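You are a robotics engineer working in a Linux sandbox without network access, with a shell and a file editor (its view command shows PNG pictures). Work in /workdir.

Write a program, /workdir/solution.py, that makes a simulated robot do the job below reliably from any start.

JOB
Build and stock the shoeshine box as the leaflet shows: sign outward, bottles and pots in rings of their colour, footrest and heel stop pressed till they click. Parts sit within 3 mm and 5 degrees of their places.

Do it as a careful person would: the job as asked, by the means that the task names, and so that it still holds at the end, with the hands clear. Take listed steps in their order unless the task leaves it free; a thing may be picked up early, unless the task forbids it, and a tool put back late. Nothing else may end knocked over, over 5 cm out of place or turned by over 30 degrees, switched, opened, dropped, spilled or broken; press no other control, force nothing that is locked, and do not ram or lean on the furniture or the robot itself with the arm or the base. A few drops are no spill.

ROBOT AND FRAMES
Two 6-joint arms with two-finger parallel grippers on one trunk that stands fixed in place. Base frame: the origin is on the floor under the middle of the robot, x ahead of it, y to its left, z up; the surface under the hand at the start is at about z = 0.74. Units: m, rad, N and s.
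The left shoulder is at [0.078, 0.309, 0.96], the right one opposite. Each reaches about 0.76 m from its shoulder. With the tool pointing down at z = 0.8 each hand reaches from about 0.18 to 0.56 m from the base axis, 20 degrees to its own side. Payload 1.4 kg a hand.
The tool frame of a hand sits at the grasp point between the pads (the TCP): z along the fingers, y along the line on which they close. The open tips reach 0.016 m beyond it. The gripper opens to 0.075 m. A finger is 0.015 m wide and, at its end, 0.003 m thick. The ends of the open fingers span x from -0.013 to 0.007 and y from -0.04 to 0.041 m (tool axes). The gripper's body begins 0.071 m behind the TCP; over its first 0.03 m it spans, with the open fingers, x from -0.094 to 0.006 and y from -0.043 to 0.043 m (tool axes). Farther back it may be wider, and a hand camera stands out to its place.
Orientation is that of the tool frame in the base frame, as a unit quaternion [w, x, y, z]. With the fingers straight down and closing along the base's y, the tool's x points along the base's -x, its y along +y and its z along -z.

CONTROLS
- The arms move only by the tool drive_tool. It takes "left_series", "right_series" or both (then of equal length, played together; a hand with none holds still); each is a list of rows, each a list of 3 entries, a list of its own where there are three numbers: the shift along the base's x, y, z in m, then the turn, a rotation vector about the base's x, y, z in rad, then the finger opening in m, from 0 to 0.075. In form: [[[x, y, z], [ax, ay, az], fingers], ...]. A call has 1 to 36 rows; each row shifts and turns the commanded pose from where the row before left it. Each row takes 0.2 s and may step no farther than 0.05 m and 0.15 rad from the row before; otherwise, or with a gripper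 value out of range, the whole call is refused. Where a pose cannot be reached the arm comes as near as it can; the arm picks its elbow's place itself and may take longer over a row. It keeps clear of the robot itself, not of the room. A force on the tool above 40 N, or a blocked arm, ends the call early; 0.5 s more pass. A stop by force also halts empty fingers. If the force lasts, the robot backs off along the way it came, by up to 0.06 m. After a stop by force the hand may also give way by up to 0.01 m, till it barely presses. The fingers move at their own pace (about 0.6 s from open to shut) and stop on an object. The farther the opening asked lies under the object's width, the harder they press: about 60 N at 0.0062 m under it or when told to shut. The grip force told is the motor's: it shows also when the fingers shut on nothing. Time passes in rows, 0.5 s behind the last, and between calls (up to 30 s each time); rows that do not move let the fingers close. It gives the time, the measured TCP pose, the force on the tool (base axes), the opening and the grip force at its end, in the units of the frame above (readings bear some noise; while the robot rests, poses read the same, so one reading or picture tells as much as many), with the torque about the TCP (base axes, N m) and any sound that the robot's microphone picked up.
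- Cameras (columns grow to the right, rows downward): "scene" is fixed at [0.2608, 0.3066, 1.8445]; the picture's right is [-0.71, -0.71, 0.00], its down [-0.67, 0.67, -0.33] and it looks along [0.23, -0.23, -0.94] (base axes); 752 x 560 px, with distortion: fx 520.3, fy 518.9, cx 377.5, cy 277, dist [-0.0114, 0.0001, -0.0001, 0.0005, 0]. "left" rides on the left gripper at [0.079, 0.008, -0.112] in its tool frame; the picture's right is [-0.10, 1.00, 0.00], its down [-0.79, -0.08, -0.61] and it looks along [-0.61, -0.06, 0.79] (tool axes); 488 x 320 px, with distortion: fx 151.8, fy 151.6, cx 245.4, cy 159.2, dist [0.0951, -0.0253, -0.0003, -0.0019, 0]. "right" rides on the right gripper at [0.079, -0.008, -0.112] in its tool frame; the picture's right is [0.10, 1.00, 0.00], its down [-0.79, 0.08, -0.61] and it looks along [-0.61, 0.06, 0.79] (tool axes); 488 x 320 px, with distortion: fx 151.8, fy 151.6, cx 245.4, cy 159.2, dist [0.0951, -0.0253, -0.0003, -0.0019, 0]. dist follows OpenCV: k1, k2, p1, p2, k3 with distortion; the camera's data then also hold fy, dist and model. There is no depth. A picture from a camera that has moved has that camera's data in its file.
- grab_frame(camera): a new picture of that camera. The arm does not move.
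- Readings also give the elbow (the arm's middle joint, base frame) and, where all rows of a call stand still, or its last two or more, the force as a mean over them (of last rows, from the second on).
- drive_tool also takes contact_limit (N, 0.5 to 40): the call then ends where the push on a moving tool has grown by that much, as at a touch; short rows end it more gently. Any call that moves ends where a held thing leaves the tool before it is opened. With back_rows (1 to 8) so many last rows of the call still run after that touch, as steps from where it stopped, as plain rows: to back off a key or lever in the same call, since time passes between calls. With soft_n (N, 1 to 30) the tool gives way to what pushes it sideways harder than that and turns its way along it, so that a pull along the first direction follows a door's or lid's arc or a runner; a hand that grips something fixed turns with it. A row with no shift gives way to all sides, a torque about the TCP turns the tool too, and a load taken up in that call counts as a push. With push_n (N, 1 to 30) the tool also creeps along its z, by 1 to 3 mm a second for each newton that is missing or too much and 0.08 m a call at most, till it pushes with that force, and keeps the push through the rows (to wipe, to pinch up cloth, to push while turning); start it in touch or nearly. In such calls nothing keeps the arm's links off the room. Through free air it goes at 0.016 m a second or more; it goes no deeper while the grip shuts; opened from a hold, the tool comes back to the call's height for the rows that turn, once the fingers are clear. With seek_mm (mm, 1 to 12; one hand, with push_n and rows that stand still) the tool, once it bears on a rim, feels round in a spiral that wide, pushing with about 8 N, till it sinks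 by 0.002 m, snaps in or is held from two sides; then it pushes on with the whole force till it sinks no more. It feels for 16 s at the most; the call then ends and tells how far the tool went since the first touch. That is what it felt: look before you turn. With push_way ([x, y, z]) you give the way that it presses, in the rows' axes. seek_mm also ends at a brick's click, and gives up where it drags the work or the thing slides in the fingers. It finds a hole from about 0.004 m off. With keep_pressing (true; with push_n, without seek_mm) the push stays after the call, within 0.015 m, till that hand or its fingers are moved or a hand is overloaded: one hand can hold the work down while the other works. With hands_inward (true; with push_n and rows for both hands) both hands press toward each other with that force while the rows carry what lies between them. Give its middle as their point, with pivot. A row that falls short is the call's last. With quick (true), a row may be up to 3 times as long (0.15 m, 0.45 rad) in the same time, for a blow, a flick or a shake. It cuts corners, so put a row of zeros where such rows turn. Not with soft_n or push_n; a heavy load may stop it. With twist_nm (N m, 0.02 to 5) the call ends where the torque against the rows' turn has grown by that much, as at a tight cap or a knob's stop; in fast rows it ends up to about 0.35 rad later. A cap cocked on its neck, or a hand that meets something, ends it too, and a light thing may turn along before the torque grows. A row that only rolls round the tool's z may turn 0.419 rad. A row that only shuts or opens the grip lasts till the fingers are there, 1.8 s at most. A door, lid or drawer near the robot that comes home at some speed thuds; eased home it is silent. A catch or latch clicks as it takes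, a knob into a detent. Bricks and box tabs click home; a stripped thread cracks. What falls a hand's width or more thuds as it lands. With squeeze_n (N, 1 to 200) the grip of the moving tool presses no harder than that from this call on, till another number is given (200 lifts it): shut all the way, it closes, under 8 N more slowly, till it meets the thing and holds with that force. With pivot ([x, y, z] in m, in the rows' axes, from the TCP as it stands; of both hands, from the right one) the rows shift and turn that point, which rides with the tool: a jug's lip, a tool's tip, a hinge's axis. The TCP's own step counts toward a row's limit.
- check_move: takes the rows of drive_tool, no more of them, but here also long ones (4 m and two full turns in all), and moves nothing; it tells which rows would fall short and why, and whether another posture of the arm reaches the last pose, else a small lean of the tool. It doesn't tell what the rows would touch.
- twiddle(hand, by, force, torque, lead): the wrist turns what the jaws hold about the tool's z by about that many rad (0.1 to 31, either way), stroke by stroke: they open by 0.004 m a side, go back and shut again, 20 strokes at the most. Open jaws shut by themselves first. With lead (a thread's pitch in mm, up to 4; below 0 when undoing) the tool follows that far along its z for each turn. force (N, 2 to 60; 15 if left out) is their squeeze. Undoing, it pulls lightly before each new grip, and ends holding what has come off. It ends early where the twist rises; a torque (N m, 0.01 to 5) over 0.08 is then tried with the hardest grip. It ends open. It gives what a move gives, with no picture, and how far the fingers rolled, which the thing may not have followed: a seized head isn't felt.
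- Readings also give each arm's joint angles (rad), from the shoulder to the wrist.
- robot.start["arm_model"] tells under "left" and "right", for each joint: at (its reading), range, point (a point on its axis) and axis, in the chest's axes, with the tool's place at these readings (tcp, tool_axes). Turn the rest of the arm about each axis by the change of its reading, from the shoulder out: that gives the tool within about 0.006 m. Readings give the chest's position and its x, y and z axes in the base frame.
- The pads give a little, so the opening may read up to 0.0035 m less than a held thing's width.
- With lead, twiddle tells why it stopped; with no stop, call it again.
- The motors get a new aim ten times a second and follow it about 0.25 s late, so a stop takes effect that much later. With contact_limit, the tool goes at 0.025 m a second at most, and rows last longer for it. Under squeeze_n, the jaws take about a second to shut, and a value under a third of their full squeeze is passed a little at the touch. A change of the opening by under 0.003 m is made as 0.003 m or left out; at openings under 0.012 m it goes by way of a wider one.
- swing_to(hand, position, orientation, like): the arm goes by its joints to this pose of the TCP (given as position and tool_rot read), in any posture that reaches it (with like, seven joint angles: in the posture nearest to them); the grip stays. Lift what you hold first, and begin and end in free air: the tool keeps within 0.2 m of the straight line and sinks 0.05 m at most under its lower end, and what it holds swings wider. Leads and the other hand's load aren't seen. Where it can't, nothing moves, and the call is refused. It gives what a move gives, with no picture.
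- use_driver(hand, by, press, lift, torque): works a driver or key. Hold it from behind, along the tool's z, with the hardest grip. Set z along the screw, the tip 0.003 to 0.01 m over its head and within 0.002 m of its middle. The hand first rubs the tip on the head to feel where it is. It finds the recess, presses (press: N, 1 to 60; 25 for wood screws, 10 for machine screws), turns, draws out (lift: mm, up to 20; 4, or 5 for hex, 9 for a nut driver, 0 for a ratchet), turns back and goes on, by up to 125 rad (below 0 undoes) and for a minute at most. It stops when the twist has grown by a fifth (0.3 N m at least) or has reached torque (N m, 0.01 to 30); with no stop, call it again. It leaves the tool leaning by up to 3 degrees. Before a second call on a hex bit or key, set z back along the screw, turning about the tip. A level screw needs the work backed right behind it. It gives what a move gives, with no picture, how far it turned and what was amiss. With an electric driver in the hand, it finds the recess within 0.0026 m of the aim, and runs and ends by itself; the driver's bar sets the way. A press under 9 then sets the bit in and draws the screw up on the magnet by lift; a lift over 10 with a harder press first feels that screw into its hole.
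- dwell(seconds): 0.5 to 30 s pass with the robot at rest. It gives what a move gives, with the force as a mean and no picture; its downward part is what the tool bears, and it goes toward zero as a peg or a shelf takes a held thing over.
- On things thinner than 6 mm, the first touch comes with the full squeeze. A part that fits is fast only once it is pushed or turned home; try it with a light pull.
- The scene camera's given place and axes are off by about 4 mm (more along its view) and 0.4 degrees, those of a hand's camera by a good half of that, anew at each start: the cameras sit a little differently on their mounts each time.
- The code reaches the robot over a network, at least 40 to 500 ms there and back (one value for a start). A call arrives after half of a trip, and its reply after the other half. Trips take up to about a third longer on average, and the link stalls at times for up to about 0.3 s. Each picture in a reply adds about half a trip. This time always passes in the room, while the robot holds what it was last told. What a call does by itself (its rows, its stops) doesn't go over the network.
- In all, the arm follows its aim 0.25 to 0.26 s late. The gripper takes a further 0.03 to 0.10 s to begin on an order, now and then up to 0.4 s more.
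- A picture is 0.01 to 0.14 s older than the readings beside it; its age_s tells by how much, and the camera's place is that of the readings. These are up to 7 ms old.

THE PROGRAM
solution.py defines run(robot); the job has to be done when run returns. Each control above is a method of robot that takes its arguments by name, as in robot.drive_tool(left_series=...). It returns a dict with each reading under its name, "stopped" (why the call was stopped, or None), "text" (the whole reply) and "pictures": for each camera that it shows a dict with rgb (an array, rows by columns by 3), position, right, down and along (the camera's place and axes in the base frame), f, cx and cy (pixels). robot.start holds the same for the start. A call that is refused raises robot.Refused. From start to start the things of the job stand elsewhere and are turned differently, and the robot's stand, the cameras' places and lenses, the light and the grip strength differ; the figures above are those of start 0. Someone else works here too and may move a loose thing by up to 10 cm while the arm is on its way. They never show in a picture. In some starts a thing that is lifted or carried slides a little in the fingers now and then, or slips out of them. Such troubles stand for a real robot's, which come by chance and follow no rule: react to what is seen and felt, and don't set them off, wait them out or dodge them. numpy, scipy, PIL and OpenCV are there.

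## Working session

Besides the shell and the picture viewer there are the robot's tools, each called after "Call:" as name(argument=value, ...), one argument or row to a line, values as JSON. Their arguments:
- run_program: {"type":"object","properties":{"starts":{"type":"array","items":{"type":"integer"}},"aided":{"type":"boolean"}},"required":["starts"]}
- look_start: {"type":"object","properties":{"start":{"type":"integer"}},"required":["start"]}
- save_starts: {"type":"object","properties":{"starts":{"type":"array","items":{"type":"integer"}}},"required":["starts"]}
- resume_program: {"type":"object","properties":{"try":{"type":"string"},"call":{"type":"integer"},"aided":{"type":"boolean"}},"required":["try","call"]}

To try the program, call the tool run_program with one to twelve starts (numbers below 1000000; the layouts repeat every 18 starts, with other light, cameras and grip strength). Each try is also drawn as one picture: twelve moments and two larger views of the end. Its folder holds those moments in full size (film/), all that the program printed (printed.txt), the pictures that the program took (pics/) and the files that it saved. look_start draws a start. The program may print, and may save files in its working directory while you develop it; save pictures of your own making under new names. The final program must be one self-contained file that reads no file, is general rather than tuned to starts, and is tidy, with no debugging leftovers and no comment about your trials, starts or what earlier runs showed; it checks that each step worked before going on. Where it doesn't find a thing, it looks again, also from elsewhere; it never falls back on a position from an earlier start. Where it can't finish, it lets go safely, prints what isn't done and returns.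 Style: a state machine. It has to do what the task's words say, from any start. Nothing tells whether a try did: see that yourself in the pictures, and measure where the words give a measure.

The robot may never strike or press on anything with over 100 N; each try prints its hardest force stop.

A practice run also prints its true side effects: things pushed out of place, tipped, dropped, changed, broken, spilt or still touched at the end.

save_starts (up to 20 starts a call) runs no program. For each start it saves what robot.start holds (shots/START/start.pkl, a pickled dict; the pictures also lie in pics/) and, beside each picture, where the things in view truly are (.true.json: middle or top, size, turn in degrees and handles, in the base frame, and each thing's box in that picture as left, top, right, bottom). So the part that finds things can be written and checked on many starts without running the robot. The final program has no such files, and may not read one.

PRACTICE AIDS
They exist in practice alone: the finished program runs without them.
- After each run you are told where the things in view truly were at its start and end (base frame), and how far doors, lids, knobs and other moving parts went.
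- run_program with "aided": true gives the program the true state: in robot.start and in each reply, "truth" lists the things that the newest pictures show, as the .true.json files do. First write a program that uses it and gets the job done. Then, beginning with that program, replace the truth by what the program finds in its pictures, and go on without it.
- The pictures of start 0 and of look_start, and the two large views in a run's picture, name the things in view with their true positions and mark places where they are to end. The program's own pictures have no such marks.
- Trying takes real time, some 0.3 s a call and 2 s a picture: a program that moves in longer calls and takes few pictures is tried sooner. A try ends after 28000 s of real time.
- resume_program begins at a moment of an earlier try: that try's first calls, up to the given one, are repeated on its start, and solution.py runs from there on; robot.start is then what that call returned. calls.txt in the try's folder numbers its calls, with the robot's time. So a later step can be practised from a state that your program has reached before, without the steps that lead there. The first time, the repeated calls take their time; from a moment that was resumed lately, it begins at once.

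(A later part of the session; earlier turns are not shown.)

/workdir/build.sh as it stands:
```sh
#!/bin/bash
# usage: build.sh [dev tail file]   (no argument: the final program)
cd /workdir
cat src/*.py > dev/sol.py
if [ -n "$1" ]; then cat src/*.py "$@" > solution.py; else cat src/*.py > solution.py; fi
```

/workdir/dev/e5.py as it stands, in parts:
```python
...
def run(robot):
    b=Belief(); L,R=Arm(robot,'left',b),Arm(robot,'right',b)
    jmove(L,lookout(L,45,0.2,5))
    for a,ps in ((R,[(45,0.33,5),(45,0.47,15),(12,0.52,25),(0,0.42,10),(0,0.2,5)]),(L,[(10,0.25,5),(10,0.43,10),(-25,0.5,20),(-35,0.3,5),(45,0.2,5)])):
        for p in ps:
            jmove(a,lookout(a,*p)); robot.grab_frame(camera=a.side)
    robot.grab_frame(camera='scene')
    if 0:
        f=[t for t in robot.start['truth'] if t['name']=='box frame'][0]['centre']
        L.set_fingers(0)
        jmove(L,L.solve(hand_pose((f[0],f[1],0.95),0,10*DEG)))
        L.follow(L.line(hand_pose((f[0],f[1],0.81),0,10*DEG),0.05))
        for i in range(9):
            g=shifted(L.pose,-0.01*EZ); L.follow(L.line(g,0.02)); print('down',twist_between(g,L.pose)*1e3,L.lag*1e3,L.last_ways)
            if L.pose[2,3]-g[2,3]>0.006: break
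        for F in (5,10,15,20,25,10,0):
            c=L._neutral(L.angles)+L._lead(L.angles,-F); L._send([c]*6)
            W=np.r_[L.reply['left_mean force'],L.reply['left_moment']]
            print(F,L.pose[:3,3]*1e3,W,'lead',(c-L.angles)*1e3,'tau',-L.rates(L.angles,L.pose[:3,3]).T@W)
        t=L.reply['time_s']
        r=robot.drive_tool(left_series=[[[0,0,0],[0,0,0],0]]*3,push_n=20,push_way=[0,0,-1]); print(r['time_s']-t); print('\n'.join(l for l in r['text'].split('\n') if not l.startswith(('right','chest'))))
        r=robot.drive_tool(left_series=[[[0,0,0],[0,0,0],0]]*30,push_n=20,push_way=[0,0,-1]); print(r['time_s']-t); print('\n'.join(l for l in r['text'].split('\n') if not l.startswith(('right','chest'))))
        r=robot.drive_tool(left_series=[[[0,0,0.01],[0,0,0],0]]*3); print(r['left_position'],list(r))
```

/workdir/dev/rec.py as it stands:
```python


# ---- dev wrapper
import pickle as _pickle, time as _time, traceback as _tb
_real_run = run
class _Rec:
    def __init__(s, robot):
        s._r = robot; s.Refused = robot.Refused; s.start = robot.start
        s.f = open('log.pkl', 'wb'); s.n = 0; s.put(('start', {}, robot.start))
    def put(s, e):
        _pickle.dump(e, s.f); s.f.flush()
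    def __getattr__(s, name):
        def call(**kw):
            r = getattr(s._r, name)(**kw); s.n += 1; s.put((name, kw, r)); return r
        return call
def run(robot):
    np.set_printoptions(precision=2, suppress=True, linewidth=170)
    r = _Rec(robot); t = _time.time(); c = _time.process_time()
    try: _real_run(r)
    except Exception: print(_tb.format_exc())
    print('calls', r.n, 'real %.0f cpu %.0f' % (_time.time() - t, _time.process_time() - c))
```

Call:
run_program(
  starts=[18],
  aided=true,
)

```text
start 18: the program ran to its end; ended at 114 s after 55 calls; force stops 0; side effects: none; picture: runs/013_start18/film.png
truly, at the start (base frame, m): box frame middle [0.447, 0.077, 0.811], turned -91.0 degrees; sign panel middle [0.505, 0.385, 0.765], turned -90.0 degrees; long panel middle [0.585, 0.385, 0.765], turned -90.0 degrees; end panel middle [0.545, 0.46, 0.765], turned -90.0 degrees; end panel middle [0.545, 0.31, 0.765], turned -90.0 degrees; brown dye bottle middle [0.271, -0.144, 0.787], turned 157.0 degrees; black dye bottle middle [0.331, -0.167, 0.787], turned -107.0 degrees; white dye bottle middle [0.302, -0.08, 0.787], turned -134.0 degrees; round dauber middle [0.652, -0.294, 0.788], turned -134.0 degrees; round dauber middle [0.704, -0.097, 0.788], turned -81.0 degrees; black cream pot middle [0.392, -0.232, 0.777], turned -29.0 degrees; red cream pot middle [0.473, -0.27, 0.777], turned 34.0 degrees; brown cream pot middle [0.537, -0.399, 0.777], turned 5.0 degrees; well deck middle [0.355, 0.385, 0.76], turned -90.0 degrees; buffing brush middle [0.293, -0.266, 0.755], turned -131.0 degrees; pillar middle [0.594, -0.008, 0.775], turned -72.0 degrees
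truly, at the end (base frame, m): box frame middle [0.447, 0.077, 0.811], turned -91.0 degrees; sign panel middle [0.505, 0.385, 0.765], turned -90.0 degrees; long panel middle [0.585, 0.385, 0.765], turned -90.0 degrees; end panel middle [0.545, 0.46, 0.765], turned -90.0 degrees; end panel middle [0.545, 0.31, 0.765], turned -90.0 degrees; brown dye bottle middle [0.271, -0.144, 0.787], turned 157.0 degrees; black dye bottle middle [0.331, -0.167, 0.787], turned -107.0 degrees; white dye bottle middle [0.302, -0.08, 0.787], turned -134.0 degrees; round dauber middle [0.652, -0.294, 0.788], turned -134.0 degrees; round dauber middle [0.704, -0.097, 0.788], turned -81.0 degrees; black cream pot middle [0.392, -0.232, 0.777], turned -29.0 degrees; red cream pot middle [0.473, -0.27, 0.777], turned 34.0 degrees; brown cream pot middle [0.537, -0.399, 0.777], turned 5.0 degrees; well deck middle [0.355, 0.385, 0.76], turned -90.0 degrees; buffing brush middle [0.293, -0.266, 0.755], turned -131.0 degrees; pillar middle [0.594, -0.008, 0.775], turned -72.0 degrees
at 0.26: 0.9 0.5 (0.2,3) |  0.8 0.6 (-0.1,3) |  2.5 0.8 0.4 0.8 0.3 0.5 (2.5,9) | land [ 0.59 -0.1   1.87]
at -0.68: 0.6 (1.0,6) |  3.1 1.2 1.1 1.0 0.7 0.7 (0.8,3) |  2.2 1.0 0.7 0.7 0.7 0.7 (1.2,2) | land [ 0.29 -0.02  3.14]
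at -0.57: 2.5 0.2 (-0.1,9) |  1.5 0.2 (1.2,4) |  1.6 0.4 (-1.2,7) | land [0.28 0.08 1.02]
at -0.98: 1.0 2.5 1.8 1.5 1.6 0.5 (3.4,4) |  1.5 0.5 0.4 (-1.4,11) |  2.7 2.2 2.3 2.1 1.9 0.7 (3.7,7) | land [2.3  0.19 5.43]
at -0.81: 3.3 3.7 1.6 0.4 (-1.2,7) |  3.4 1.1 2.5 0.7 0.7 0.7 (-1.1,4) |  1.4 1.7 0.8 0.3 0.3 0.4 (-1.2,5) | land [-0.12  0.06 -3.37]
[[4, 5, -8, 0, -4, 0], [5, 18, 14, 22, 17, 17]]
calls 55 real 70 cpu 0
```

```bash
cd /workdir; sed -i 's/\[(45,0.33,5),(45,0.47,15),(12,0.52,25),(0,0.42,10),(0,0.2,5)\]/[(55,0.43,5),(30,0.25,0),(15,0.47,12),(-3,0.41,3),(0,0.2,0)]/; s/\[(10,0.25,5),(10,0.43,10),(-25,0.5,20),(-35,0.3,5),(45,0.2,5)\]/[(10,0.27,0),(10,0.44,10),(-30,0.47,12),(-38,0.33,0),(45,0.2,5)]/' dev/e5.py; ./build.sh dev/e5.py dev/rec.py
```

```text
(no output)
```

Call:
run_program(
  starts=[19,20,21,22,23,25,26,27,29,31,33,34],
  aided=true,
)

```text
start 19: the program ran to its end; ended at 41 s after 22 calls; force stops 0; side effects: none; picture: runs/014_start19/film.png
truly, at the start (base frame, m): box frame middle [0.393, 0.065, 0.811], turned -89.0 degrees; sign panel middle [0.455, 0.385, 0.765], turned -90.0 degrees; long panel middle [0.535, 0.385, 0.765], turned -90.0 degrees; end panel middle [0.495, 0.46, 0.765], turned -90.0 degrees; end panel middle [0.495, 0.31, 0.765], turned -90.0 degrees; brown dye bottle middle [0.282, -0.4, 0.787], turned -58.0 degrees; black dye bottle middle [0.36, -0.351, 0.787], turned 110.0 degrees; white dye bottle middle [0.285, -0.22, 0.787], turned 39.0 degrees; round dauber middle [0.553, -0.026, 0.788], turned 133.0 degrees; round dauber middle [0.512, -0.112, 0.788], turned 156.0 degrees; black cream pot middle [0.543, 0.086, 0.777], turned 22.0 degrees; red cream pot middle [0.49, -0.194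, 0.777], turned 101.0 degrees; brown cream pot middle [0.406, -0.164, 0.777], turned -91.0 degrees; well deck middle [0.305, 0.385, 0.76], turned -90.0 degrees; buffing brush middle [0.517, -0.375, 0.755], turned 171.0 degrees; pillar middle [0.34, -0.293, 0.775], turned -98.0 degrees
truly, at the end (base frame, m): box frame middle [0.393, 0.065, 0.811], turned -89.0 degrees; sign panel middle [0.455, 0.385, 0.765], turned -90.0 degrees; long panel middle [0.535, 0.385, 0.765], turned -90.0 degrees; end panel middle [0.495, 0.46, 0.765], turned -90.0 degrees; end panel middle [0.495, 0.31, 0.765], turned -90.0 degrees; brown dye bottle middle [0.282, -0.4, 0.787], turned -58.0 degrees; black dye bottle middle [0.36, -0.351, 0.787], turned 110.0 degrees; white dye bottle middle [0.285, -0.22, 0.787], turned 39.0 degrees; round dauber middle [0.553, -0.026, 0.788], turned 133.0 degrees; round dauber middle [0.512, -0.112, 0.788], turned 156.0 degrees; black cream pot middle [0.543, 0.086, 0.777], turned 22.0 degrees; red cream pot middle [0.49, -0.194, 0.777], turned 101.0 degrees; brown cream pot middle [0.406, -0.164, 0.777], turned -91.0 degrees; well deck middle [0.305, 0.385, 0.76], turned -90.0 degrees; buffing brush middle [0.517, -0.375, 0.755], turned 171.0 degrees; pillar middle [0.34, -0.293, 0.775], turned -98.0 degrees
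unreach 55 0.43 5 [ 0.96  0.84 -0.94  0.02  0.    0.  ]
unreach 15 0.47 12 [ 0.26  1.   -1.26  0.05  0.    0.  ]
unreach -3 0.41 3 [-0.05  0.74 -0.77 -0.02 -0.   -0.  ]
unreach -30 0.47 12 [-0.52  1.   -1.26  0.05 -0.   -0.  ]
calls 22 real 31 cpu 0

start 20: the program ran to its end; ended at 0 s after 1 calls; force stops 0; side effects: none; picture: runs/014_start20/film.png
truly, at the start (base frame, m): box frame middle [0.456, 0.15, 0.811], turned -92.0 degrees; sign panel middle [0.505, 0.485, 0.765], turned -90.0 degrees; long panel middle [0.585, 0.485, 0.765], turned -90.0 degrees; end panel middle [0.545, 0.56, 0.765], turned -90.0 degrees; end panel middle [0.545, 0.41, 0.765], turned -90.0 degrees; brown dye bottle middle [0.253, -0.146, 0.787], turned 98.0 degrees; black dye bottle middle [0.484, -0.125, 0.787], turned -121.0 degrees; white dye bottle middle [0.315, -0.105, 0.787], turned 24.0 degrees; round dauber middle [0.281, -0.007, 0.788], turned -26.0 degrees; round dauber middle [0.377, -0.031, 0.788], turned 121.0 degrees; black cream pot middle [0.597, 0.298, 0.777], turned -81.0 degrees; red cream pot middle [0.415, -0.103, 0.777], turned 144.0 degrees; brown cream pot middle [0.637, -0.196, 0.777], turned 170.0 degrees; well deck middle [0.355, 0.485, 0.76], turned -90.0 degrees; buffing brush middle [0.289, -0.307, 0.755], turned 82.0 degrees; pillar middle [0.623, 0.16, 0.775], turned 55.0 degrees
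truly, at the end (base frame, m): box frame middle [0.456, 0.15, 0.811], turned -92.0 degrees; sign panel middle [0.505, 0.485, 0.765], turned -90.0 degrees; long panel middle [0.585, 0.485, 0.765], turned -90.0 degrees; end panel middle [0.545, 0.56, 0.765], turned -90.0 degrees; end panel middle [0.545, 0.41, 0.765], turned -90.0 degrees; brown dye bottle middle [0.253, -0.146, 0.787], turned 98.0 degrees; black dye bottle middle [0.484, -0.125, 0.787], turned -121.0 degrees; white dye bottle middle [0.315, -0.105, 0.787], turned 24.0 degrees; round dauber middle [0.281, -0.007, 0.788], turned -26.0 degrees; round dauber middle [0.377, -0.031, 0.788], turned 121.0 degrees; black cream pot middle [0.597, 0.298, 0.777], turned -81.0 degrees; red cream pot middle [0.415, -0.103, 0.777], turned 144.0 degrees; brown cream pot middle [0.637, -0.196, 0.777], turned 170.0 degrees; well deck middle [0.355, 0.485, 0.76], turned -90.0 degrees; buffing brush middle [0.289, -0.307, 0.755], turned 82.0 degrees; pillar middle [0.623, 0.16, 0.775], turned 55.0 degrees
Traceback (most recent call last):
  File "solution.py", line 1050, in run
    try: _real_run(r)
         ~~~~~~~~~^^^
  File "solution.py", line 1011, in run
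    jmove(L,lookout(L,45,0.2,5))
    ~~~~~^^^^^^^^^^^^^^^^^^^^^^^
  File "solution.py", line 1002, in jmove
    ok=arm.follow(np.linspace(q0,q,n+1)[1:])
  File "solution.py", line 972, in follow
    return self._drive(postures - self._offsets(postures), free)
           ~~~~~~~~~~~^^^^^^^^^^^^^^^^^^^^^^^^^^^^^^^^^^^^^^^^^^
  File "solution.py", line 965, in _drive
    done = self._send(np.vstack([self._neutral(start) + 0.7 * leads[0],
  File "solution.py", line 935, in _send
    self.note(self.robot.drive_tool(**series, **options))
              ~~~~~~~~~~~~~~~~~~~~~^^^^^^^^^^^^^^^^^^^^^
  File "solution.py", line 1045, in call
    r = getattr(s._r, name)(**kw); s.n += 1; s.put((name, kw, r)); return r
Refused: 0.0751 is not a number from 0 to 0.075

calls 0 real 0 cpu 0

start 21: the program ran to its end; ended at 37 s after 22 calls; force stops 0; side effects: none; picture: runs/014_start21/film.png
truly, at the start (base frame, m): box frame middle [0.441, 0.057, 0.811], turned -88.0 degrees; sign panel middle [0.505, 0.385, 0.765], turned -90.0 degrees; long panel middle [0.585, 0.385, 0.765], turned -90.0 degrees; end panel middle [0.545, 0.46, 0.765], turned -90.0 degrees; end panel middle [0.545, 0.31, 0.765], turned -90.0 degrees; brown dye bottle middle [0.271, -0.213, 0.787], turned 166.0 degrees; black dye bottle middle [0.264, -0.316, 0.787], turned -80.0 degrees; white dye bottle middle [0.484, -0.263, 0.787], turned 19.0 degrees; round dauber middle [0.529, -0.124, 0.788], turned -137.0 degrees; round dauber middle [0.309, -0.141, 0.788], turned 25.0 degrees; black cream pot middle [0.332, -0.3, 0.777], turned -93.0 degrees; red cream pot middle [0.646, -0.197, 0.777], turned 150.0 degrees; brown cream pot middle [0.619, -0.039, 0.777], turned 103.0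 degrees; well deck middle [0.355, 0.385, 0.76], turned -90.0 degrees; buffing brush middle [0.393, -0.234, 0.755], turned 83.0 degrees; pillar middle [0.785, -0.135, 0.775], turned 57.0 degrees
truly, at the end (base frame, m): box frame middle [0.441, 0.057, 0.811], turned -88.0 degrees; sign panel middle [0.505, 0.385, 0.765], turned -90.0 degrees; long panel middle [0.585, 0.385, 0.765], turned -90.0 degrees; end panel middle [0.545, 0.46, 0.765], turned -90.0 degrees; end panel middle [0.545, 0.31, 0.765], turned -90.0 degrees; brown dye bottle middle [0.271, -0.213, 0.787], turned 166.0 degrees; black dye bottle middle [0.264, -0.316, 0.787], turned -80.0 degrees; white dye bottle middle [0.484, -0.263, 0.787], turned 19.0 degrees; round dauber middle [0.529, -0.124, 0.788], turned -137.0 degrees; round dauber middle [0.309, -0.141, 0.788], turned 25.0 degrees; black cream pot middle [0.332, -0.3, 0.777], turned -93.0 degrees; red cream pot middle [0.646, -0.197, 0.777], turned 150.0 degrees; brown cream pot middle [0.619, -0.039, 0.777], turned 103.0 degrees; well deck middle [0.355, 0.385, 0.76], turned -90.0 degrees; buffing brush middle [0.393, -0.234, 0.755], turned 83.0 degrees; pillar middle [0.785, -0.135, 0.775], turned 57.0 degrees
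unreach 55 0.43 5 [ 0.96  0.84 -0.94  0.02  0.    0.  ]
unreach 15 0.47 12 [ 0.26  1.   -1.26  0.05  0.    0.  ]
unreach -3 0.41 3 [-0.05  0.74 -0.77 -0.02 -0.   -0.  ]
unreach -30 0.47 12 [-0.52  1.   -1.26  0.05 -0.   -0.  ]
calls 22 real 30 cpu 0

start 22: the program ran to its end; ended at 37 s after 22 calls; force stops 0; side effects: none; picture: runs/014_start22/film.png
truly, at the start (base frame, m): box frame middle [0.495, 0.078, 0.811], turned -95.0 degrees; sign panel middle [0.505, 0.385, 0.765], turned -90.0 degrees; long panel middle [0.585, 0.385, 0.765], turned -90.0 degrees; end panel middle [0.545, 0.46, 0.765], turned -90.0 degrees; end panel middle [0.545, 0.31, 0.765], turned -90.0 degrees; brown dye bottle middle [0.338, -0.212, 0.787], turned 97.0 degrees; black dye bottle middle [0.322, -0.267, 0.787], turned -154.0 degrees; white dye bottle middle [0.281, -0.167, 0.787], turned 153.0 degrees; round dauber middle [0.584, -0.357, 0.788], turned -3.0 degrees; round dauber middle [0.387, -0.228, 0.788], turned -110.0 degrees; black cream pot middle [0.602, -0.201, 0.777], turned -130.0 degrees; red cream pot middle [0.503, -0.124, 0.777], turned 114.0 degrees; brown cream pot middle [0.53, -0.4, 0.777], turned 173.0 degrees; well deck middle [0.355, 0.385, 0.76], turned -90.0 degrees; buffing brush middle [0.418, -0.345, 0.755], turned -6.0 degrees; pillar middle [0.635, 0.244, 0.775], turned -20.0 degrees
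truly, at the end (base frame, m): box frame middle [0.495, 0.078, 0.811], turned -95.0 degrees; sign panel middle [0.505, 0.385, 0.765], turned -90.0 degrees; long panel middle [0.585, 0.385, 0.765], turned -90.0 degrees; end panel middle [0.545, 0.46, 0.765], turned -90.0 degrees; end panel middle [0.545, 0.31, 0.765], turned -90.0 degrees; brown dye bottle middle [0.338, -0.212, 0.787], turned 97.0 degrees; black dye bottle middle [0.322, -0.267, 0.787], turned -154.0 degrees; white dye bottle middle [0.281, -0.167, 0.787], turned 153.0 degrees; round dauber middle [0.584, -0.357, 0.788], turned -3.0 degrees; round dauber middle [0.387, -0.228, 0.788], turned -110.0 degrees; black cream pot middle [0.602, -0.201, 0.777], turned -130.0 degrees; red cream pot middle [0.503, -0.124, 0.777], turned 114.0 degrees; brown cream pot middle [0.53, -0.4, 0.777], turned 173.0 degrees; well deck middle [0.355, 0.385, 0.76], turned -90.0 degrees; buffing brush middle [0.418, -0.345, 0.755], turned -6.0 degrees; pillar middle [0.635, 0.244, 0.775], turned -20.0 degrees
unreach 55 0.43 5 [ 0.96  0.84 -0.94  0.02  0.    0.  ]
unreach 15 0.47 12 [ 0.26  1.   -1.26  0.05  0.    0.  ]
unreach -3 0.41 3 [-0.05  0.74 -0.77 -0.02 -0.   -0.  ]
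unreach -30 0.47 12 [-0.52  1.   -1.26  0.05 -0.   -0.  ]
calls 22 real 30 cpu 0

start 23: the program ran to its end; ended at 0 s after 1 calls; force stops 0; side effects: none; picture: runs/014_start23/film.png
truly, at the start (base frame, m): box frame middle [0.486, 0.185, 0.811], turned -84.0 degrees; sign panel middle [0.555, 0.485, 0.765], turned -90.0 degrees; long panel middle [0.635, 0.485, 0.765], turned -90.0 degrees; end panel middle [0.595, 0.56, 0.765], turned -90.0 degrees; end panel middle [0.595, 0.41, 0.765], turned -90.0 degrees; brown dye bottle middle [0.488, -0.174, 0.787], turned -83.0 degrees; black dye bottle middle [0.629, 0.023, 0.787], turned 47.0 degrees; white dye bottle middle [0.577, 0.007, 0.787], turned 90.0 degrees; round dauber middle [0.379, -0.026, 0.788], turned 107.0 degrees; round dauber middle [0.505, 0.006, 0.788], turned -64.0 degrees; black cream pot middle [0.652, -0.249, 0.777], turned 15.0 degrees; red cream pot middle [0.425, -0.172, 0.777], turned 134.0 degrees; brown cream pot middle [0.419, -0.244, 0.777], turned 156.0 degrees; well deck middle [0.405, 0.485, 0.76], turned -90.0 degrees; buffing brush middle [0.524, -0.109, 0.755], turned -8.0 degrees; pillar middle [0.316, -0.006, 0.775], turned -107.0 degrees
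truly, at the end (base frame, m): box frame middle [0.486, 0.185, 0.811], turned -84.0 degrees; sign panel middle [0.555, 0.485, 0.765], turned -90.0 degrees; long panel middle [0.635, 0.485, 0.765], turned -90.0 degrees; end panel middle [0.595, 0.56, 0.765], turned -90.0 degrees; end panel middle [0.595, 0.41, 0.765], turned -90.0 degrees; brown dye bottle middle [0.488, -0.174, 0.787], turned -83.0 degrees; black dye bottle middle [0.629, 0.023, 0.787], turned 47.0 degrees; white dye bottle middle [0.577, 0.007, 0.787], turned 90.0 degrees; round dauber middle [0.379, -0.026, 0.788], turned 107.0 degrees; round dauber middle [0.505, 0.006, 0.788], turned -64.0 degrees; black cream pot middle [0.652, -0.249, 0.777], turned 15.0 degrees; red cream pot middle [0.425, -0.172, 0.777], turned 134.0 degrees; brown cream pot middle [0.419, -0.244, 0.777], turned 156.0 degrees; well deck middle [0.405, 0.485, 0.76], turned -90.0 degrees; buffing brush middle [0.524, -0.109, 0.755], turned -8.0 degrees; pillar middle [0.316, -0.006, 0.775], turned -107.0 degrees
Traceback (most recent call last):
  File "solution.py", line 1050, in run
    try: _real_run(r)
         ~~~~~~~~~^^^
  File "solution.py", line 1011, in run
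    jmove(L,lookout(L,45,0.2,5))
    ~~~~~^^^^^^^^^^^^^^^^^^^^^^^
  File "solution.py", line 1002, in jmove
    ok=arm.follow(np.linspace(q0,q,n+1)[1:])
  File "solution.py", line 972, in follow
    return self._drive(postures - self._offsets(postures), free)
           ~~~~~~~~~~~^^^^^^^^^^^^^^^^^^^^^^^^^^^^^^^^^^^^^^^^^^
  File "solution.py", line 965, in _drive
    done = self._send(np.vstack([self._neutral(start) + 0.7 * leads[0],
  File "solution.py", line 935, in _send
    self.note(self.robot.drive_tool(**series, **options))
              ~~~~~~~~~~~~~~~~~~~~~^^^^^^^^^^^^^^^^^^^^^
  File "solution.py", line 1045, in call
    r = getattr(s._r, name)(**kw); s.n += 1; s.put((name, kw, r)); return r
Refused: 0.0751 is not a number from 0 to 0.075

calls 0 real 0 cpu 0

start 25: the program ran to its end; ended at 0 s after 1 calls; force stops 0; side effects: none; picture: runs/014_start25/film.png
truly, at the start (base frame, m): box frame middle [0.435, 0.195, 0.811], turned -87.0 degrees; sign panel middle [0.505, 0.485, 0.765], turned -90.0 degrees; long panel middle [0.585, 0.485, 0.765], turned -90.0 degrees; end panel middle [0.545, 0.56, 0.765], turned -90.0 degrees; end panel middle [0.545, 0.41, 0.765], turned -90.0 degrees; brown dye bottle middle [0.327, -0.08, 0.787], turned 159.0 degrees; black dye bottle middle [0.589, -0.285, 0.787], turned 41.0 degrees; white dye bottle middle [0.606, -0.018, 0.787], turned 103.0 degrees; round dauber middle [0.419, -0.075, 0.788], turned 132.0 degrees; round dauber middle [0.345, -0.158, 0.788], turned -170.0 degrees; black cream pot middle [0.604, 0.086, 0.777], turned 6.0 degrees; red cream pot middle [0.36, -0.011, 0.777], turned 87.0 degrees; brown cream pot middle [0.249, -0.119, 0.777], turned 84.0 degrees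; well deck middle [0.355, 0.485, 0.76], turned -90.0 degrees; buffing brush middle [0.441, -0.208, 0.755], turned 129.0 degrees; pillar middle [0.623, 0.211, 0.775], turned 132.0 degrees
truly, at the end (base frame, m): box frame middle [0.435, 0.195, 0.811], turned -87.0 degrees; sign panel middle [0.505, 0.485, 0.765], turned -90.0 degrees; long panel middle [0.585, 0.485, 0.765], turned -90.0 degrees; end panel middle [0.545, 0.56, 0.765], turned -90.0 degrees; end panel middle [0.545, 0.41, 0.765], turned -90.0 degrees; brown dye bottle middle [0.327, -0.08, 0.787], turned 159.0 degrees; black dye bottle middle [0.589, -0.285, 0.787], turned 41.0 degrees; white dye bottle middle [0.606, -0.018, 0.787], turned 103.0 degrees; round dauber middle [0.419, -0.075, 0.788], turned 132.0 degrees; round dauber middle [0.345, -0.158, 0.788], turned -170.0 degrees; black cream pot middle [0.604, 0.086, 0.777], turned 6.0 degrees; red cream pot middle [0.36, -0.011, 0.777], turned 87.0 degrees; brown cream pot middle [0.249, -0.119, 0.777], turned 84.0 degrees; well deck middle [0.355, 0.485, 0.76], turned -90.0 degrees; buffing brush middle [0.441, -0.208, 0.755], turned 129.0 degrees; pillar middle [0.623, 0.211, 0.775], turned 132.0 degrees
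Traceback (most recent call last):
  File "solution.py", line 1050, in run
    try: _real_run(r)
         ~~~~~~~~~^^^
  File "solution.py", line 1011, in run
    jmove(L,lookout(L,45,0.2,5))
    ~~~~~^^^^^^^^^^^^^^^^^^^^^^^
  File "solution.py", line 1002, in jmove
    ok=arm.follow(np.linspace(q0,q,n+1)[1:])
  File "solution.py", line 972, in follow
    return self._drive(postures - self._offsets(postures), free)
           ~~~~~~~~~~~^^^^^^^^^^^^^^^^^^^^^^^^^^^^^^^^^^^^^^^^^^
  File "solution.py", line 965, in _drive
    done = self._send(np.vstack([self._neutral(start) + 0.7 * leads[0],
  File "solution.py", line 935, in _send
    self.note(self.robot.drive_tool(**series, **options))
              ~~~~~~~~~~~~~~~~~~~~~^^^^^^^^^^^^^^^^^^^^^
  File "solution.py", line 1045, in call
    r = getattr(s._r, name)(**kw); s.n += 1; s.put((name, kw, r)); return r
Refused: 0.0751 is not a number from 0 to 0.075

calls 0 real 0 cpu 0

start 26: the program ran to its end; ended at 41 s after 22 calls; force stops 0; side effects: none; picture: runs/014_start26/film.png
truly, at the start (base frame, m): box frame middle [0.44, 0.074, 0.811], turned -172.0 degrees; sign panel middle [0.455, 0.335, 0.765], turned -90.0 degrees; long panel middle [0.535, 0.335, 0.765], turned -90.0 degrees; end panel middle [0.495, 0.41, 0.765], turned -90.0 degrees; end panel middle [0.495, 0.26, 0.765], turned -90.0 degrees; brown dye bottle middle [0.432, -0.35, 0.787], turned 45.0 degrees; black dye bottle middle [0.291, -0.152, 0.787], turned -91.0 degrees; white dye bottle middle [0.33, -0.06, 0.787], turned 82.0 degrees; round dauber middle [0.301, -0.217, 0.788], turned 0.0 degrees; round dauber middle [0.593, -0.354, 0.788], turned 50.0 degrees; black cream pot middle [0.389, -0.198, 0.777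], turned 129.0 degrees; red cream pot middle [0.627, -0.265, 0.777], turned -115.0 degrees; brown cream pot middle [0.38, -0.436, 0.777], turned 39.0 degrees; well deck middle [0.305, 0.335, 0.76], turned -90.0 degrees; buffing brush middle [0.289, -0.376, 0.755], turned 81.0 degrees; pillar middle [0.492, -0.215, 0.775], turned 179.0 degrees
truly, at the end (base frame, m): box frame middle [0.44, 0.074, 0.811], turned -172.0 degrees; sign panel middle [0.455, 0.335, 0.765], turned -90.0 degrees; long panel middle [0.535, 0.335, 0.765], turned -90.0 degrees; end panel middle [0.495, 0.41, 0.765], turned -90.0 degrees; end panel middle [0.495, 0.26, 0.765], turned -90.0 degrees; brown dye bottle middle [0.432, -0.35, 0.787], turned 45.0 degrees; black dye bottle middle [0.291, -0.152, 0.787], turned -91.0 degrees; white dye bottle middle [0.33, -0.06, 0.787], turned 82.0 degrees; round dauber middle [0.301, -0.217, 0.788], turned 0.0 degrees; round dauber middle [0.593, -0.354, 0.788], turned 50.0 degrees; black cream pot middle [0.389, -0.198, 0.777], turned 129.0 degrees; red cream pot middle [0.627, -0.265, 0.777], turned -115.0 degrees; brown cream pot middle [0.38, -0.436, 0.777], turned 39.0 degrees; well deck middle [0.305, 0.335, 0.76], turned -90.0 degrees; buffing brush middle [0.289, -0.376, 0.755], turned 81.0 degrees; pillar middle [0.492, -0.215, 0.775], turned 179.0 degrees
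unreach 55 0.43 5 [ 0.96  0.84 -0.94  0.02  0.    0.  ]
unreach 15 0.47 12 [ 0.26  1.   -1.26  0.05  0.    0.  ]
unreach -3 0.41 3 [-0.05  0.74 -0.77 -0.02 -0.   -0.  ]
unreach -30 0.47 12 [-0.52  1.   -1.26  0.05 -0.   -0.  ]
calls 22 real 36 cpu 0

start 27: the program ran to its end; ended at 37 s after 22 calls; force stops 0; side effects: none; picture: runs/014_start27/film.png
truly, at the start (base frame, m): box frame middle [0.454, 0.083, 0.811], turned 83.0 degrees; sign panel middle [0.455, 0.385, 0.765], turned -90.0 degrees; long panel middle [0.535, 0.385, 0.765], turned -90.0 degrees; end panel middle [0.495, 0.46, 0.765], turned -90.0 degrees; end panel middle [0.495, 0.31, 0.765], turned -90.0 degrees; brown dye bottle middle [0.323, -0.22, 0.787], turned 14.0 degrees; black dye bottle middle [0.258, -0.157, 0.787], turned 37.0 degrees; white dye bottle middle [0.3, -0.084, 0.787], turned 146.0 degrees; round dauber middle [0.228, -0.061, 0.788], turned -116.0 degrees; round dauber middle [0.502, -0.311, 0.788], turned 59.0 degrees; black cream pot middle [0.384, -0.28, 0.777], turned -113.0 degrees; red cream pot middle [0.469, -0.115, 0.777], turned 27.0 degrees; brown cream pot middle [0.676, -0.339, 0.777], turned 32.0 degrees; well deck middle [0.305, 0.385, 0.76], turned -90.0 degrees; buffing brush middle [0.306, -0.398, 0.755], turned -42.0 degrees; pillar middle [0.626, -0.214, 0.775], turned -80.0 degrees
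truly, at the end (base frame, m): box frame middle [0.454, 0.083, 0.811], turned 83.0 degrees; sign panel middle [0.455, 0.385, 0.765], turned -90.0 degrees; long panel middle [0.535, 0.385, 0.765], turned -90.0 degrees; end panel middle [0.495, 0.46, 0.765], turned -90.0 degrees; end panel middle [0.495, 0.31, 0.765], turned -90.0 degrees; brown dye bottle middle [0.323, -0.22, 0.787], turned 14.0 degrees; black dye bottle middle [0.258, -0.157, 0.787], turned 37.0 degrees; white dye bottle middle [0.3, -0.084, 0.787], turned 146.0 degrees; round dauber middle [0.228, -0.061, 0.788], turned -116.0 degrees; round dauber middle [0.502, -0.311, 0.788], turned 59.0 degrees; black cream pot middle [0.384, -0.28, 0.777], turned -113.0 degrees; red cream pot middle [0.469, -0.115, 0.777], turned 27.0 degrees; brown cream pot middle [0.676, -0.339, 0.777], turned 32.0 degrees; well deck middle [0.305, 0.385, 0.76], turned -90.0 degrees; buffing brush middle [0.306, -0.398, 0.755], turned -42.0 degrees; pillar middle [0.626, -0.214, 0.775], turned -80.0 degrees
unreach 55 0.43 5 [ 0.96  0.84 -0.94  0.02  0.    0.  ]
unreach 15 0.47 12 [ 0.26  1.   -1.26  0.05  0.    0.  ]
unreach -3 0.41 3 [-0.05  0.74 -0.77 -0.02 -0.   -0.  ]
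unreach -30 0.47 12 [-0.52  1.   -1.26  0.05 -0.   -0.  ]
calls 22 real 34 cpu 0

start 29: the program ran to its end; ended at 39 s after 22 calls; force stops 0; side effects: none; picture: runs/014_start29/film.png
truly, at the start (base frame, m): box frame middle [0.521, 0.035, 0.811], turned -99.0 degrees; sign panel middle [0.505, 0.335, 0.765], turned -90.0 degrees; long panel middle [0.585, 0.335, 0.765], turned -90.0 degrees; end panel middle [0.545, 0.41, 0.765], turned -90.0 degrees; end panel middle [0.545, 0.26, 0.765], turned -90.0 degrees; brown dye bottle middle [0.28, -0.183, 0.787], turned -94.0 degrees; black dye bottle middle [0.291, -0.266, 0.787], turned 93.0 degrees; white dye bottle middle [0.627, -0.28, 0.787], turned 169.0 degrees; round dauber middle [0.362, 0.056, 0.788], turned 115.0 degrees; round dauber middle [0.376, -0.246, 0.788], turned -154.0 degrees; black cream pot middle [0.609, -0.157, 0.777], turned -124.0 degrees; red cream pot middle [0.737, -0.292, 0.777], turned 98.0 degrees; brown cream pot middle [0.35, -0.128, 0.777], turned 17.0 degrees; well deck middle [0.355, 0.335, 0.76], turned -90.0 degrees; buffing brush middle [0.312, -0.436, 0.755], turned -59.0 degrees; pillar middle [0.436, -0.198, 0.775], turned 60.0 degrees
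truly, at the end (base frame, m): box frame middle [0.521, 0.035, 0.811], turned -99.0 degrees; sign panel middle [0.505, 0.335, 0.765], turned -90.0 degrees; long panel middle [0.585, 0.335, 0.765], turned -90.0 degrees; end panel middle [0.545, 0.41, 0.765], turned -90.0 degrees; end panel middle [0.545, 0.26, 0.765], turned -90.0 degrees; brown dye bottle middle [0.28, -0.183, 0.787], turned -94.0 degrees; black dye bottle middle [0.291, -0.266, 0.787], turned 93.0 degrees; white dye bottle middle [0.627, -0.28, 0.787], turned 169.0 degrees; round dauber middle [0.362, 0.056, 0.788], turned 115.0 degrees; round dauber middle [0.376, -0.246, 0.788], turned -154.0 degrees; black cream pot middle [0.609, -0.157, 0.777], turned -124.0 degrees; red cream pot middle [0.737, -0.292, 0.777], turned 98.0 degrees; brown cream pot middle [0.35, -0.128, 0.777], turned 17.0 degrees; well deck middle [0.355, 0.335, 0.76], turned -90.0 degrees; buffing brush middle [0.312, -0.436, 0.755], turned -59.0 degrees; pillar middle [0.436, -0.198, 0.775], turned 60.0 degrees
unreach 55 0.43 5 [ 0.96  0.84 -0.94  0.02  0.    0.  ]
unreach 15 0.47 12 [ 0.26  1.   -1.26  0.05  0.    0.  ]
unreach -3 0.41 3 [-0.05  0.74 -0.77 -0.02 -0.   -0.  ]
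unreach -30 0.47 12 [-0.52  1.   -1.26  0.05 -0.   -0.  ]
calls 22 real 36 cpu 0

start 31: the program ran to its end; ended at 38 s after 22 calls; force stops 0; side effects: none; picture: runs/014_start31/film.png
truly, at the start (base frame, m): box frame middle [0.447, 0.016, 0.811], turned 89.0 degrees; sign panel middle [0.505, 0.335, 0.765], turned -90.0 degrees; long panel middle [0.585, 0.335, 0.765], turned -90.0 degrees; end panel middle [0.545, 0.41, 0.765], turned -90.0 degrees; end panel middle [0.545, 0.26, 0.765], turned -90.0 degrees; brown dye bottle middle [0.547, -0.266, 0.787], turned -89.0 degrees; black dye bottle middle [0.507, -0.16, 0.787], turned -57.0 degrees; white dye bottle middle [0.434, -0.31, 0.787], turned 112.0 degrees; round dauber middle [0.386, -0.158, 0.788], turned -81.0 degrees; round dauber middle [0.356, -0.327, 0.788], turned -80.0 degrees; black cream pot middle [0.59, -0.135, 0.777], turned -133.0 degrees; red cream pot middle [0.561, -0.395, 0.777], turned 177.0 degrees; brown cream pot middle [0.48, -0.247, 0.777], turned -33.0 degrees; well deck middle [0.355, 0.335, 0.76], turned -90.0 degrees; buffing brush middle [0.415, -0.458, 0.755], turned 60.0 degrees; pillar middle [0.361, -0.236, 0.775], turned -43.0 degrees
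truly, at the end (base frame, m): box frame middle [0.476, 0.025, 0.811], turned 89.0 degrees; sign panel middle [0.505, 0.335, 0.765], turned -90.0 degrees; long panel middle [0.585, 0.335, 0.765], turned -90.0 degrees; end panel middle [0.545, 0.41, 0.765], turned -90.0 degrees; end panel middle [0.545, 0.26, 0.765], turned -90.0 degrees; brown dye bottle middle [0.547, -0.266, 0.787], turned -89.0 degrees; black dye bottle middle [0.507, -0.16, 0.787], turned -57.0 degrees; white dye bottle middle [0.434, -0.31, 0.787], turned 112.0 degrees; round dauber middle [0.386, -0.158, 0.788], turned -81.0 degrees; round dauber middle [0.356, -0.327, 0.788], turned -80.0 degrees; black cream pot middle [0.59, -0.135, 0.777], turned -133.0 degrees; red cream pot middle [0.561, -0.395, 0.777], turned 177.0 degrees; brown cream pot middle [0.48, -0.247, 0.777], turned -33.0 degrees; well deck middle [0.355, 0.335, 0.76], turned -90.0 degrees; buffing brush middle [0.415, -0.458, 0.755], turned 60.0 degrees; pillar middle [0.361, -0.236, 0.775], turned -43.0 degrees
unreach 55 0.43 5 [ 0.96  0.84 -0.94  0.02  0.    0.  ]
unreach 15 0.47 12 [ 0.26  1.   -1.26  0.05  0.    0.  ]
unreach -3 0.41 3 [-0.05  0.74 -0.77 -0.02 -0.   -0.  ]
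unreach -30 0.47 12 [-0.52  1.   -1.26  0.05 -0.   -0.  ]
calls 22 real 36 cpu 0

start 33: the program ran to its end; ended at 0 s after 1 calls; force stops 0; side effects: none; picture: runs/014_start33/film.png
truly, at the start (base frame, m): box frame middle [0.554, 0.016, 0.811], turned 86.0 degrees; sign panel middle [0.505, 0.335, 0.765], turned -90.0 degrees; long panel middle [0.585, 0.335, 0.765], turned -90.0 degrees; end panel middle [0.545, 0.41, 0.765], turned -90.0 degrees; end panel middle [0.545, 0.26, 0.765], turned -90.0 degrees; brown dye bottle middle [0.299, -0.418, 0.787], turned 17.0 degrees; black dye bottle middle [0.257, -0.153, 0.787], turned 31.0 degrees; white dye bottle middle [0.428, -0.353, 0.787], turned -83.0 degrees; round dauber middle [0.394, -0.175, 0.788], turned -26.0 degrees; round dauber middle [0.224, 0.044, 0.788], turned -127.0 degrees; black cream pot middle [0.446, -0.46, 0.777], turned 47.0 degrees; red cream pot middle [0.672, -0.247, 0.777], turned -87.0 degrees; brown cream pot middle [0.3, -0.062, 0.777], turned 120.0 degrees; well deck middle [0.355, 0.335, 0.76], turned -90.0 degrees; buffing brush middle [0.344, -0.325, 0.755], turned -20.0 degrees; pillar middle [0.489, -0.157, 0.775], turned 177.0 degrees
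truly, at the end (base frame, m): box frame middle [0.554, 0.016, 0.811], turned 86.0 degrees; sign panel middle [0.505, 0.335, 0.765], turned -90.0 degrees; long panel middle [0.585, 0.335, 0.765], turned -90.0 degrees; end panel middle [0.545, 0.41, 0.765], turned -90.0 degrees; end panel middle [0.545, 0.26, 0.765], turned -90.0 degrees; brown dye bottle middle [0.299, -0.418, 0.787], turned 17.0 degrees; black dye bottle middle [0.257, -0.153, 0.787], turned 31.0 degrees; white dye bottle middle [0.428, -0.353, 0.787], turned -83.0 degrees; round dauber middle [0.394, -0.175, 0.788], turned -26.0 degrees; round dauber middle [0.224, 0.044, 0.788], turned -127.0 degrees; black cream pot middle [0.446, -0.46, 0.777], turned 47.0 degrees; red cream pot middle [0.672, -0.247, 0.777], turned -87.0 degrees; brown cream pot middle [0.3, -0.062, 0.777], turned 120.0 degrees; well deck middle [0.355, 0.335, 0.76], turned -90.0 degrees; buffing brush middle [0.344, -0.325, 0.755], turned -20.0 degrees; pillar middle [0.489, -0.157, 0.775], turned 177.0 degrees
Traceback (most recent call last):
  File "solution.py", line 1050, in run
    try: _real_run(r)
         ~~~~~~~~~^^^
  File "solution.py", line 1011, in run
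    jmove(L,lookout(L,45,0.2,5))
    ~~~~~^^^^^^^^^^^^^^^^^^^^^^^
  File "solution.py", line 1002, in jmove
    ok=arm.follow(np.linspace(q0,q,n+1)[1:])
  File "solution.py", line 972, in follow
    return self._drive(postures - self._offsets(postures), free)
           ~~~~~~~~~~~^^^^^^^^^^^^^^^^^^^^^^^^^^^^^^^^^^^^^^^^^^
  File "solution.py", line 965, in _drive
    done = self._send(np.vstack([self._neutral(start) + 0.7 * leads[0],
  File "solution.py", line 935, in _send
    self.note(self.robot.drive_tool(**series, **options))
              ~~~~~~~~~~~~~~~~~~~~~^^^^^^^^^^^^^^^^^^^^^
  File "solution.py", line 1045, in call
    r = getattr(s._r, name)(**kw); s.n += 1; s.put((name, kw, r)); return r
Refused: 0.0751 is not a number from 0 to 0.075

calls 0 real 0 cpu 0

start 34: the program ran to its end; ended at 39 s after 22 calls; force stops 0; side effects: none; picture: runs/014_start34/film.png
truly, at the start (base frame, m): box frame middle [0.423, -0.02, 0.811], turned 99.0 degrees; sign panel middle [0.455, 0.285, 0.765], turned -90.0 degrees; long panel middle [0.535, 0.285, 0.765], turned -90.0 degrees; end panel middle [0.495, 0.36, 0.765], turned -90.0 degrees; end panel middle [0.495, 0.21, 0.765], turned -90.0 degrees; brown dye bottle middle [0.267, -0.269, 0.787], turned -2.0 degrees; black dye bottle middle [0.275, -0.366, 0.787], turned -32.0 degrees; white dye bottle middle [0.572, -0.273, 0.787], turned -37.0 degrees; round dauber middle [0.439, -0.32, 0.788], turned -106.0 degrees; round dauber middle [0.667, -0.386, 0.788], turned 156.0 degrees; black cream pot middle [0.388, -0.266, 0.777], turned 7.0 degrees; red cream pot middle [0.422, -0.485, 0.777], turned 64.0 degrees; brown cream pot middle [0.413, -0.405, 0.777], turned -6.0 degrees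; well deck middle [0.305, 0.285, 0.76], turned -90.0 degrees; buffing brush middle [0.342, -0.359, 0.755], turned -92.0 degrees; pillar middle [0.453, -0.22, 0.775], turned 177.0 degrees
truly, at the end (base frame, m): box frame middle [0.423, -0.02, 0.811], turned 99.0 degrees; sign panel middle [0.455, 0.285, 0.765], turned -90.0 degrees; long panel middle [0.535, 0.285, 0.765], turned -90.0 degrees; end panel middle [0.495, 0.36, 0.765], turned -90.0 degrees; end panel middle [0.495, 0.21, 0.765], turned -90.0 degrees; brown dye bottle middle [0.267, -0.269, 0.787], turned -2.0 degrees; black dye bottle middle [0.275, -0.366, 0.787], turned -32.0 degrees; white dye bottle middle [0.572, -0.273, 0.787], turned -37.0 degrees; round dauber middle [0.439, -0.32, 0.788], turned -106.0 degrees; round dauber middle [0.667, -0.386, 0.788], turned 156.0 degrees; black cream pot middle [0.388, -0.266, 0.777], turned 7.0 degrees; red cream pot middle [0.422, -0.485, 0.777], turned 64.0 degrees; brown cream pot middle [0.413, -0.405, 0.777], turned -6.0 degrees; well deck middle [0.305, 0.285, 0.76], turned -90.0 degrees; buffing brush middle [0.342, -0.359, 0.755], turned -92.0 degrees; pillar middle [0.453, -0.22, 0.775], turned 177.0 degrees
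unreach 55 0.43 5 [ 0.96  0.84 -0.94  0.02  0.    0.  ]
unreach 15 0.47 12 [ 0.26  1.   -1.26  0.05  0.    0.  ]
unreach -3 0.41 3 [-0.05  0.74 -0.77 -0.02 -0.   -0.  ]
unreach -30 0.47 12 [-0.52  1.   -1.26  0.05 -0.   -0.  ]
calls 22 real 36 cpu 0
```

```bash
cd /workdir; ls runs
```

```text
002_start0
003_start0
003_start13
003_start14
004_start0
004_start21
005_start0
006_start0
007_start18
008_start18
009_start18
010_start18
011_start18
012_start18
013_start18
014_start19
014_start20
014_start21
014_start22
014_start23
014_start25
014_start26
014_start27
014_start29
014_start31
014_start33
014_start34
```

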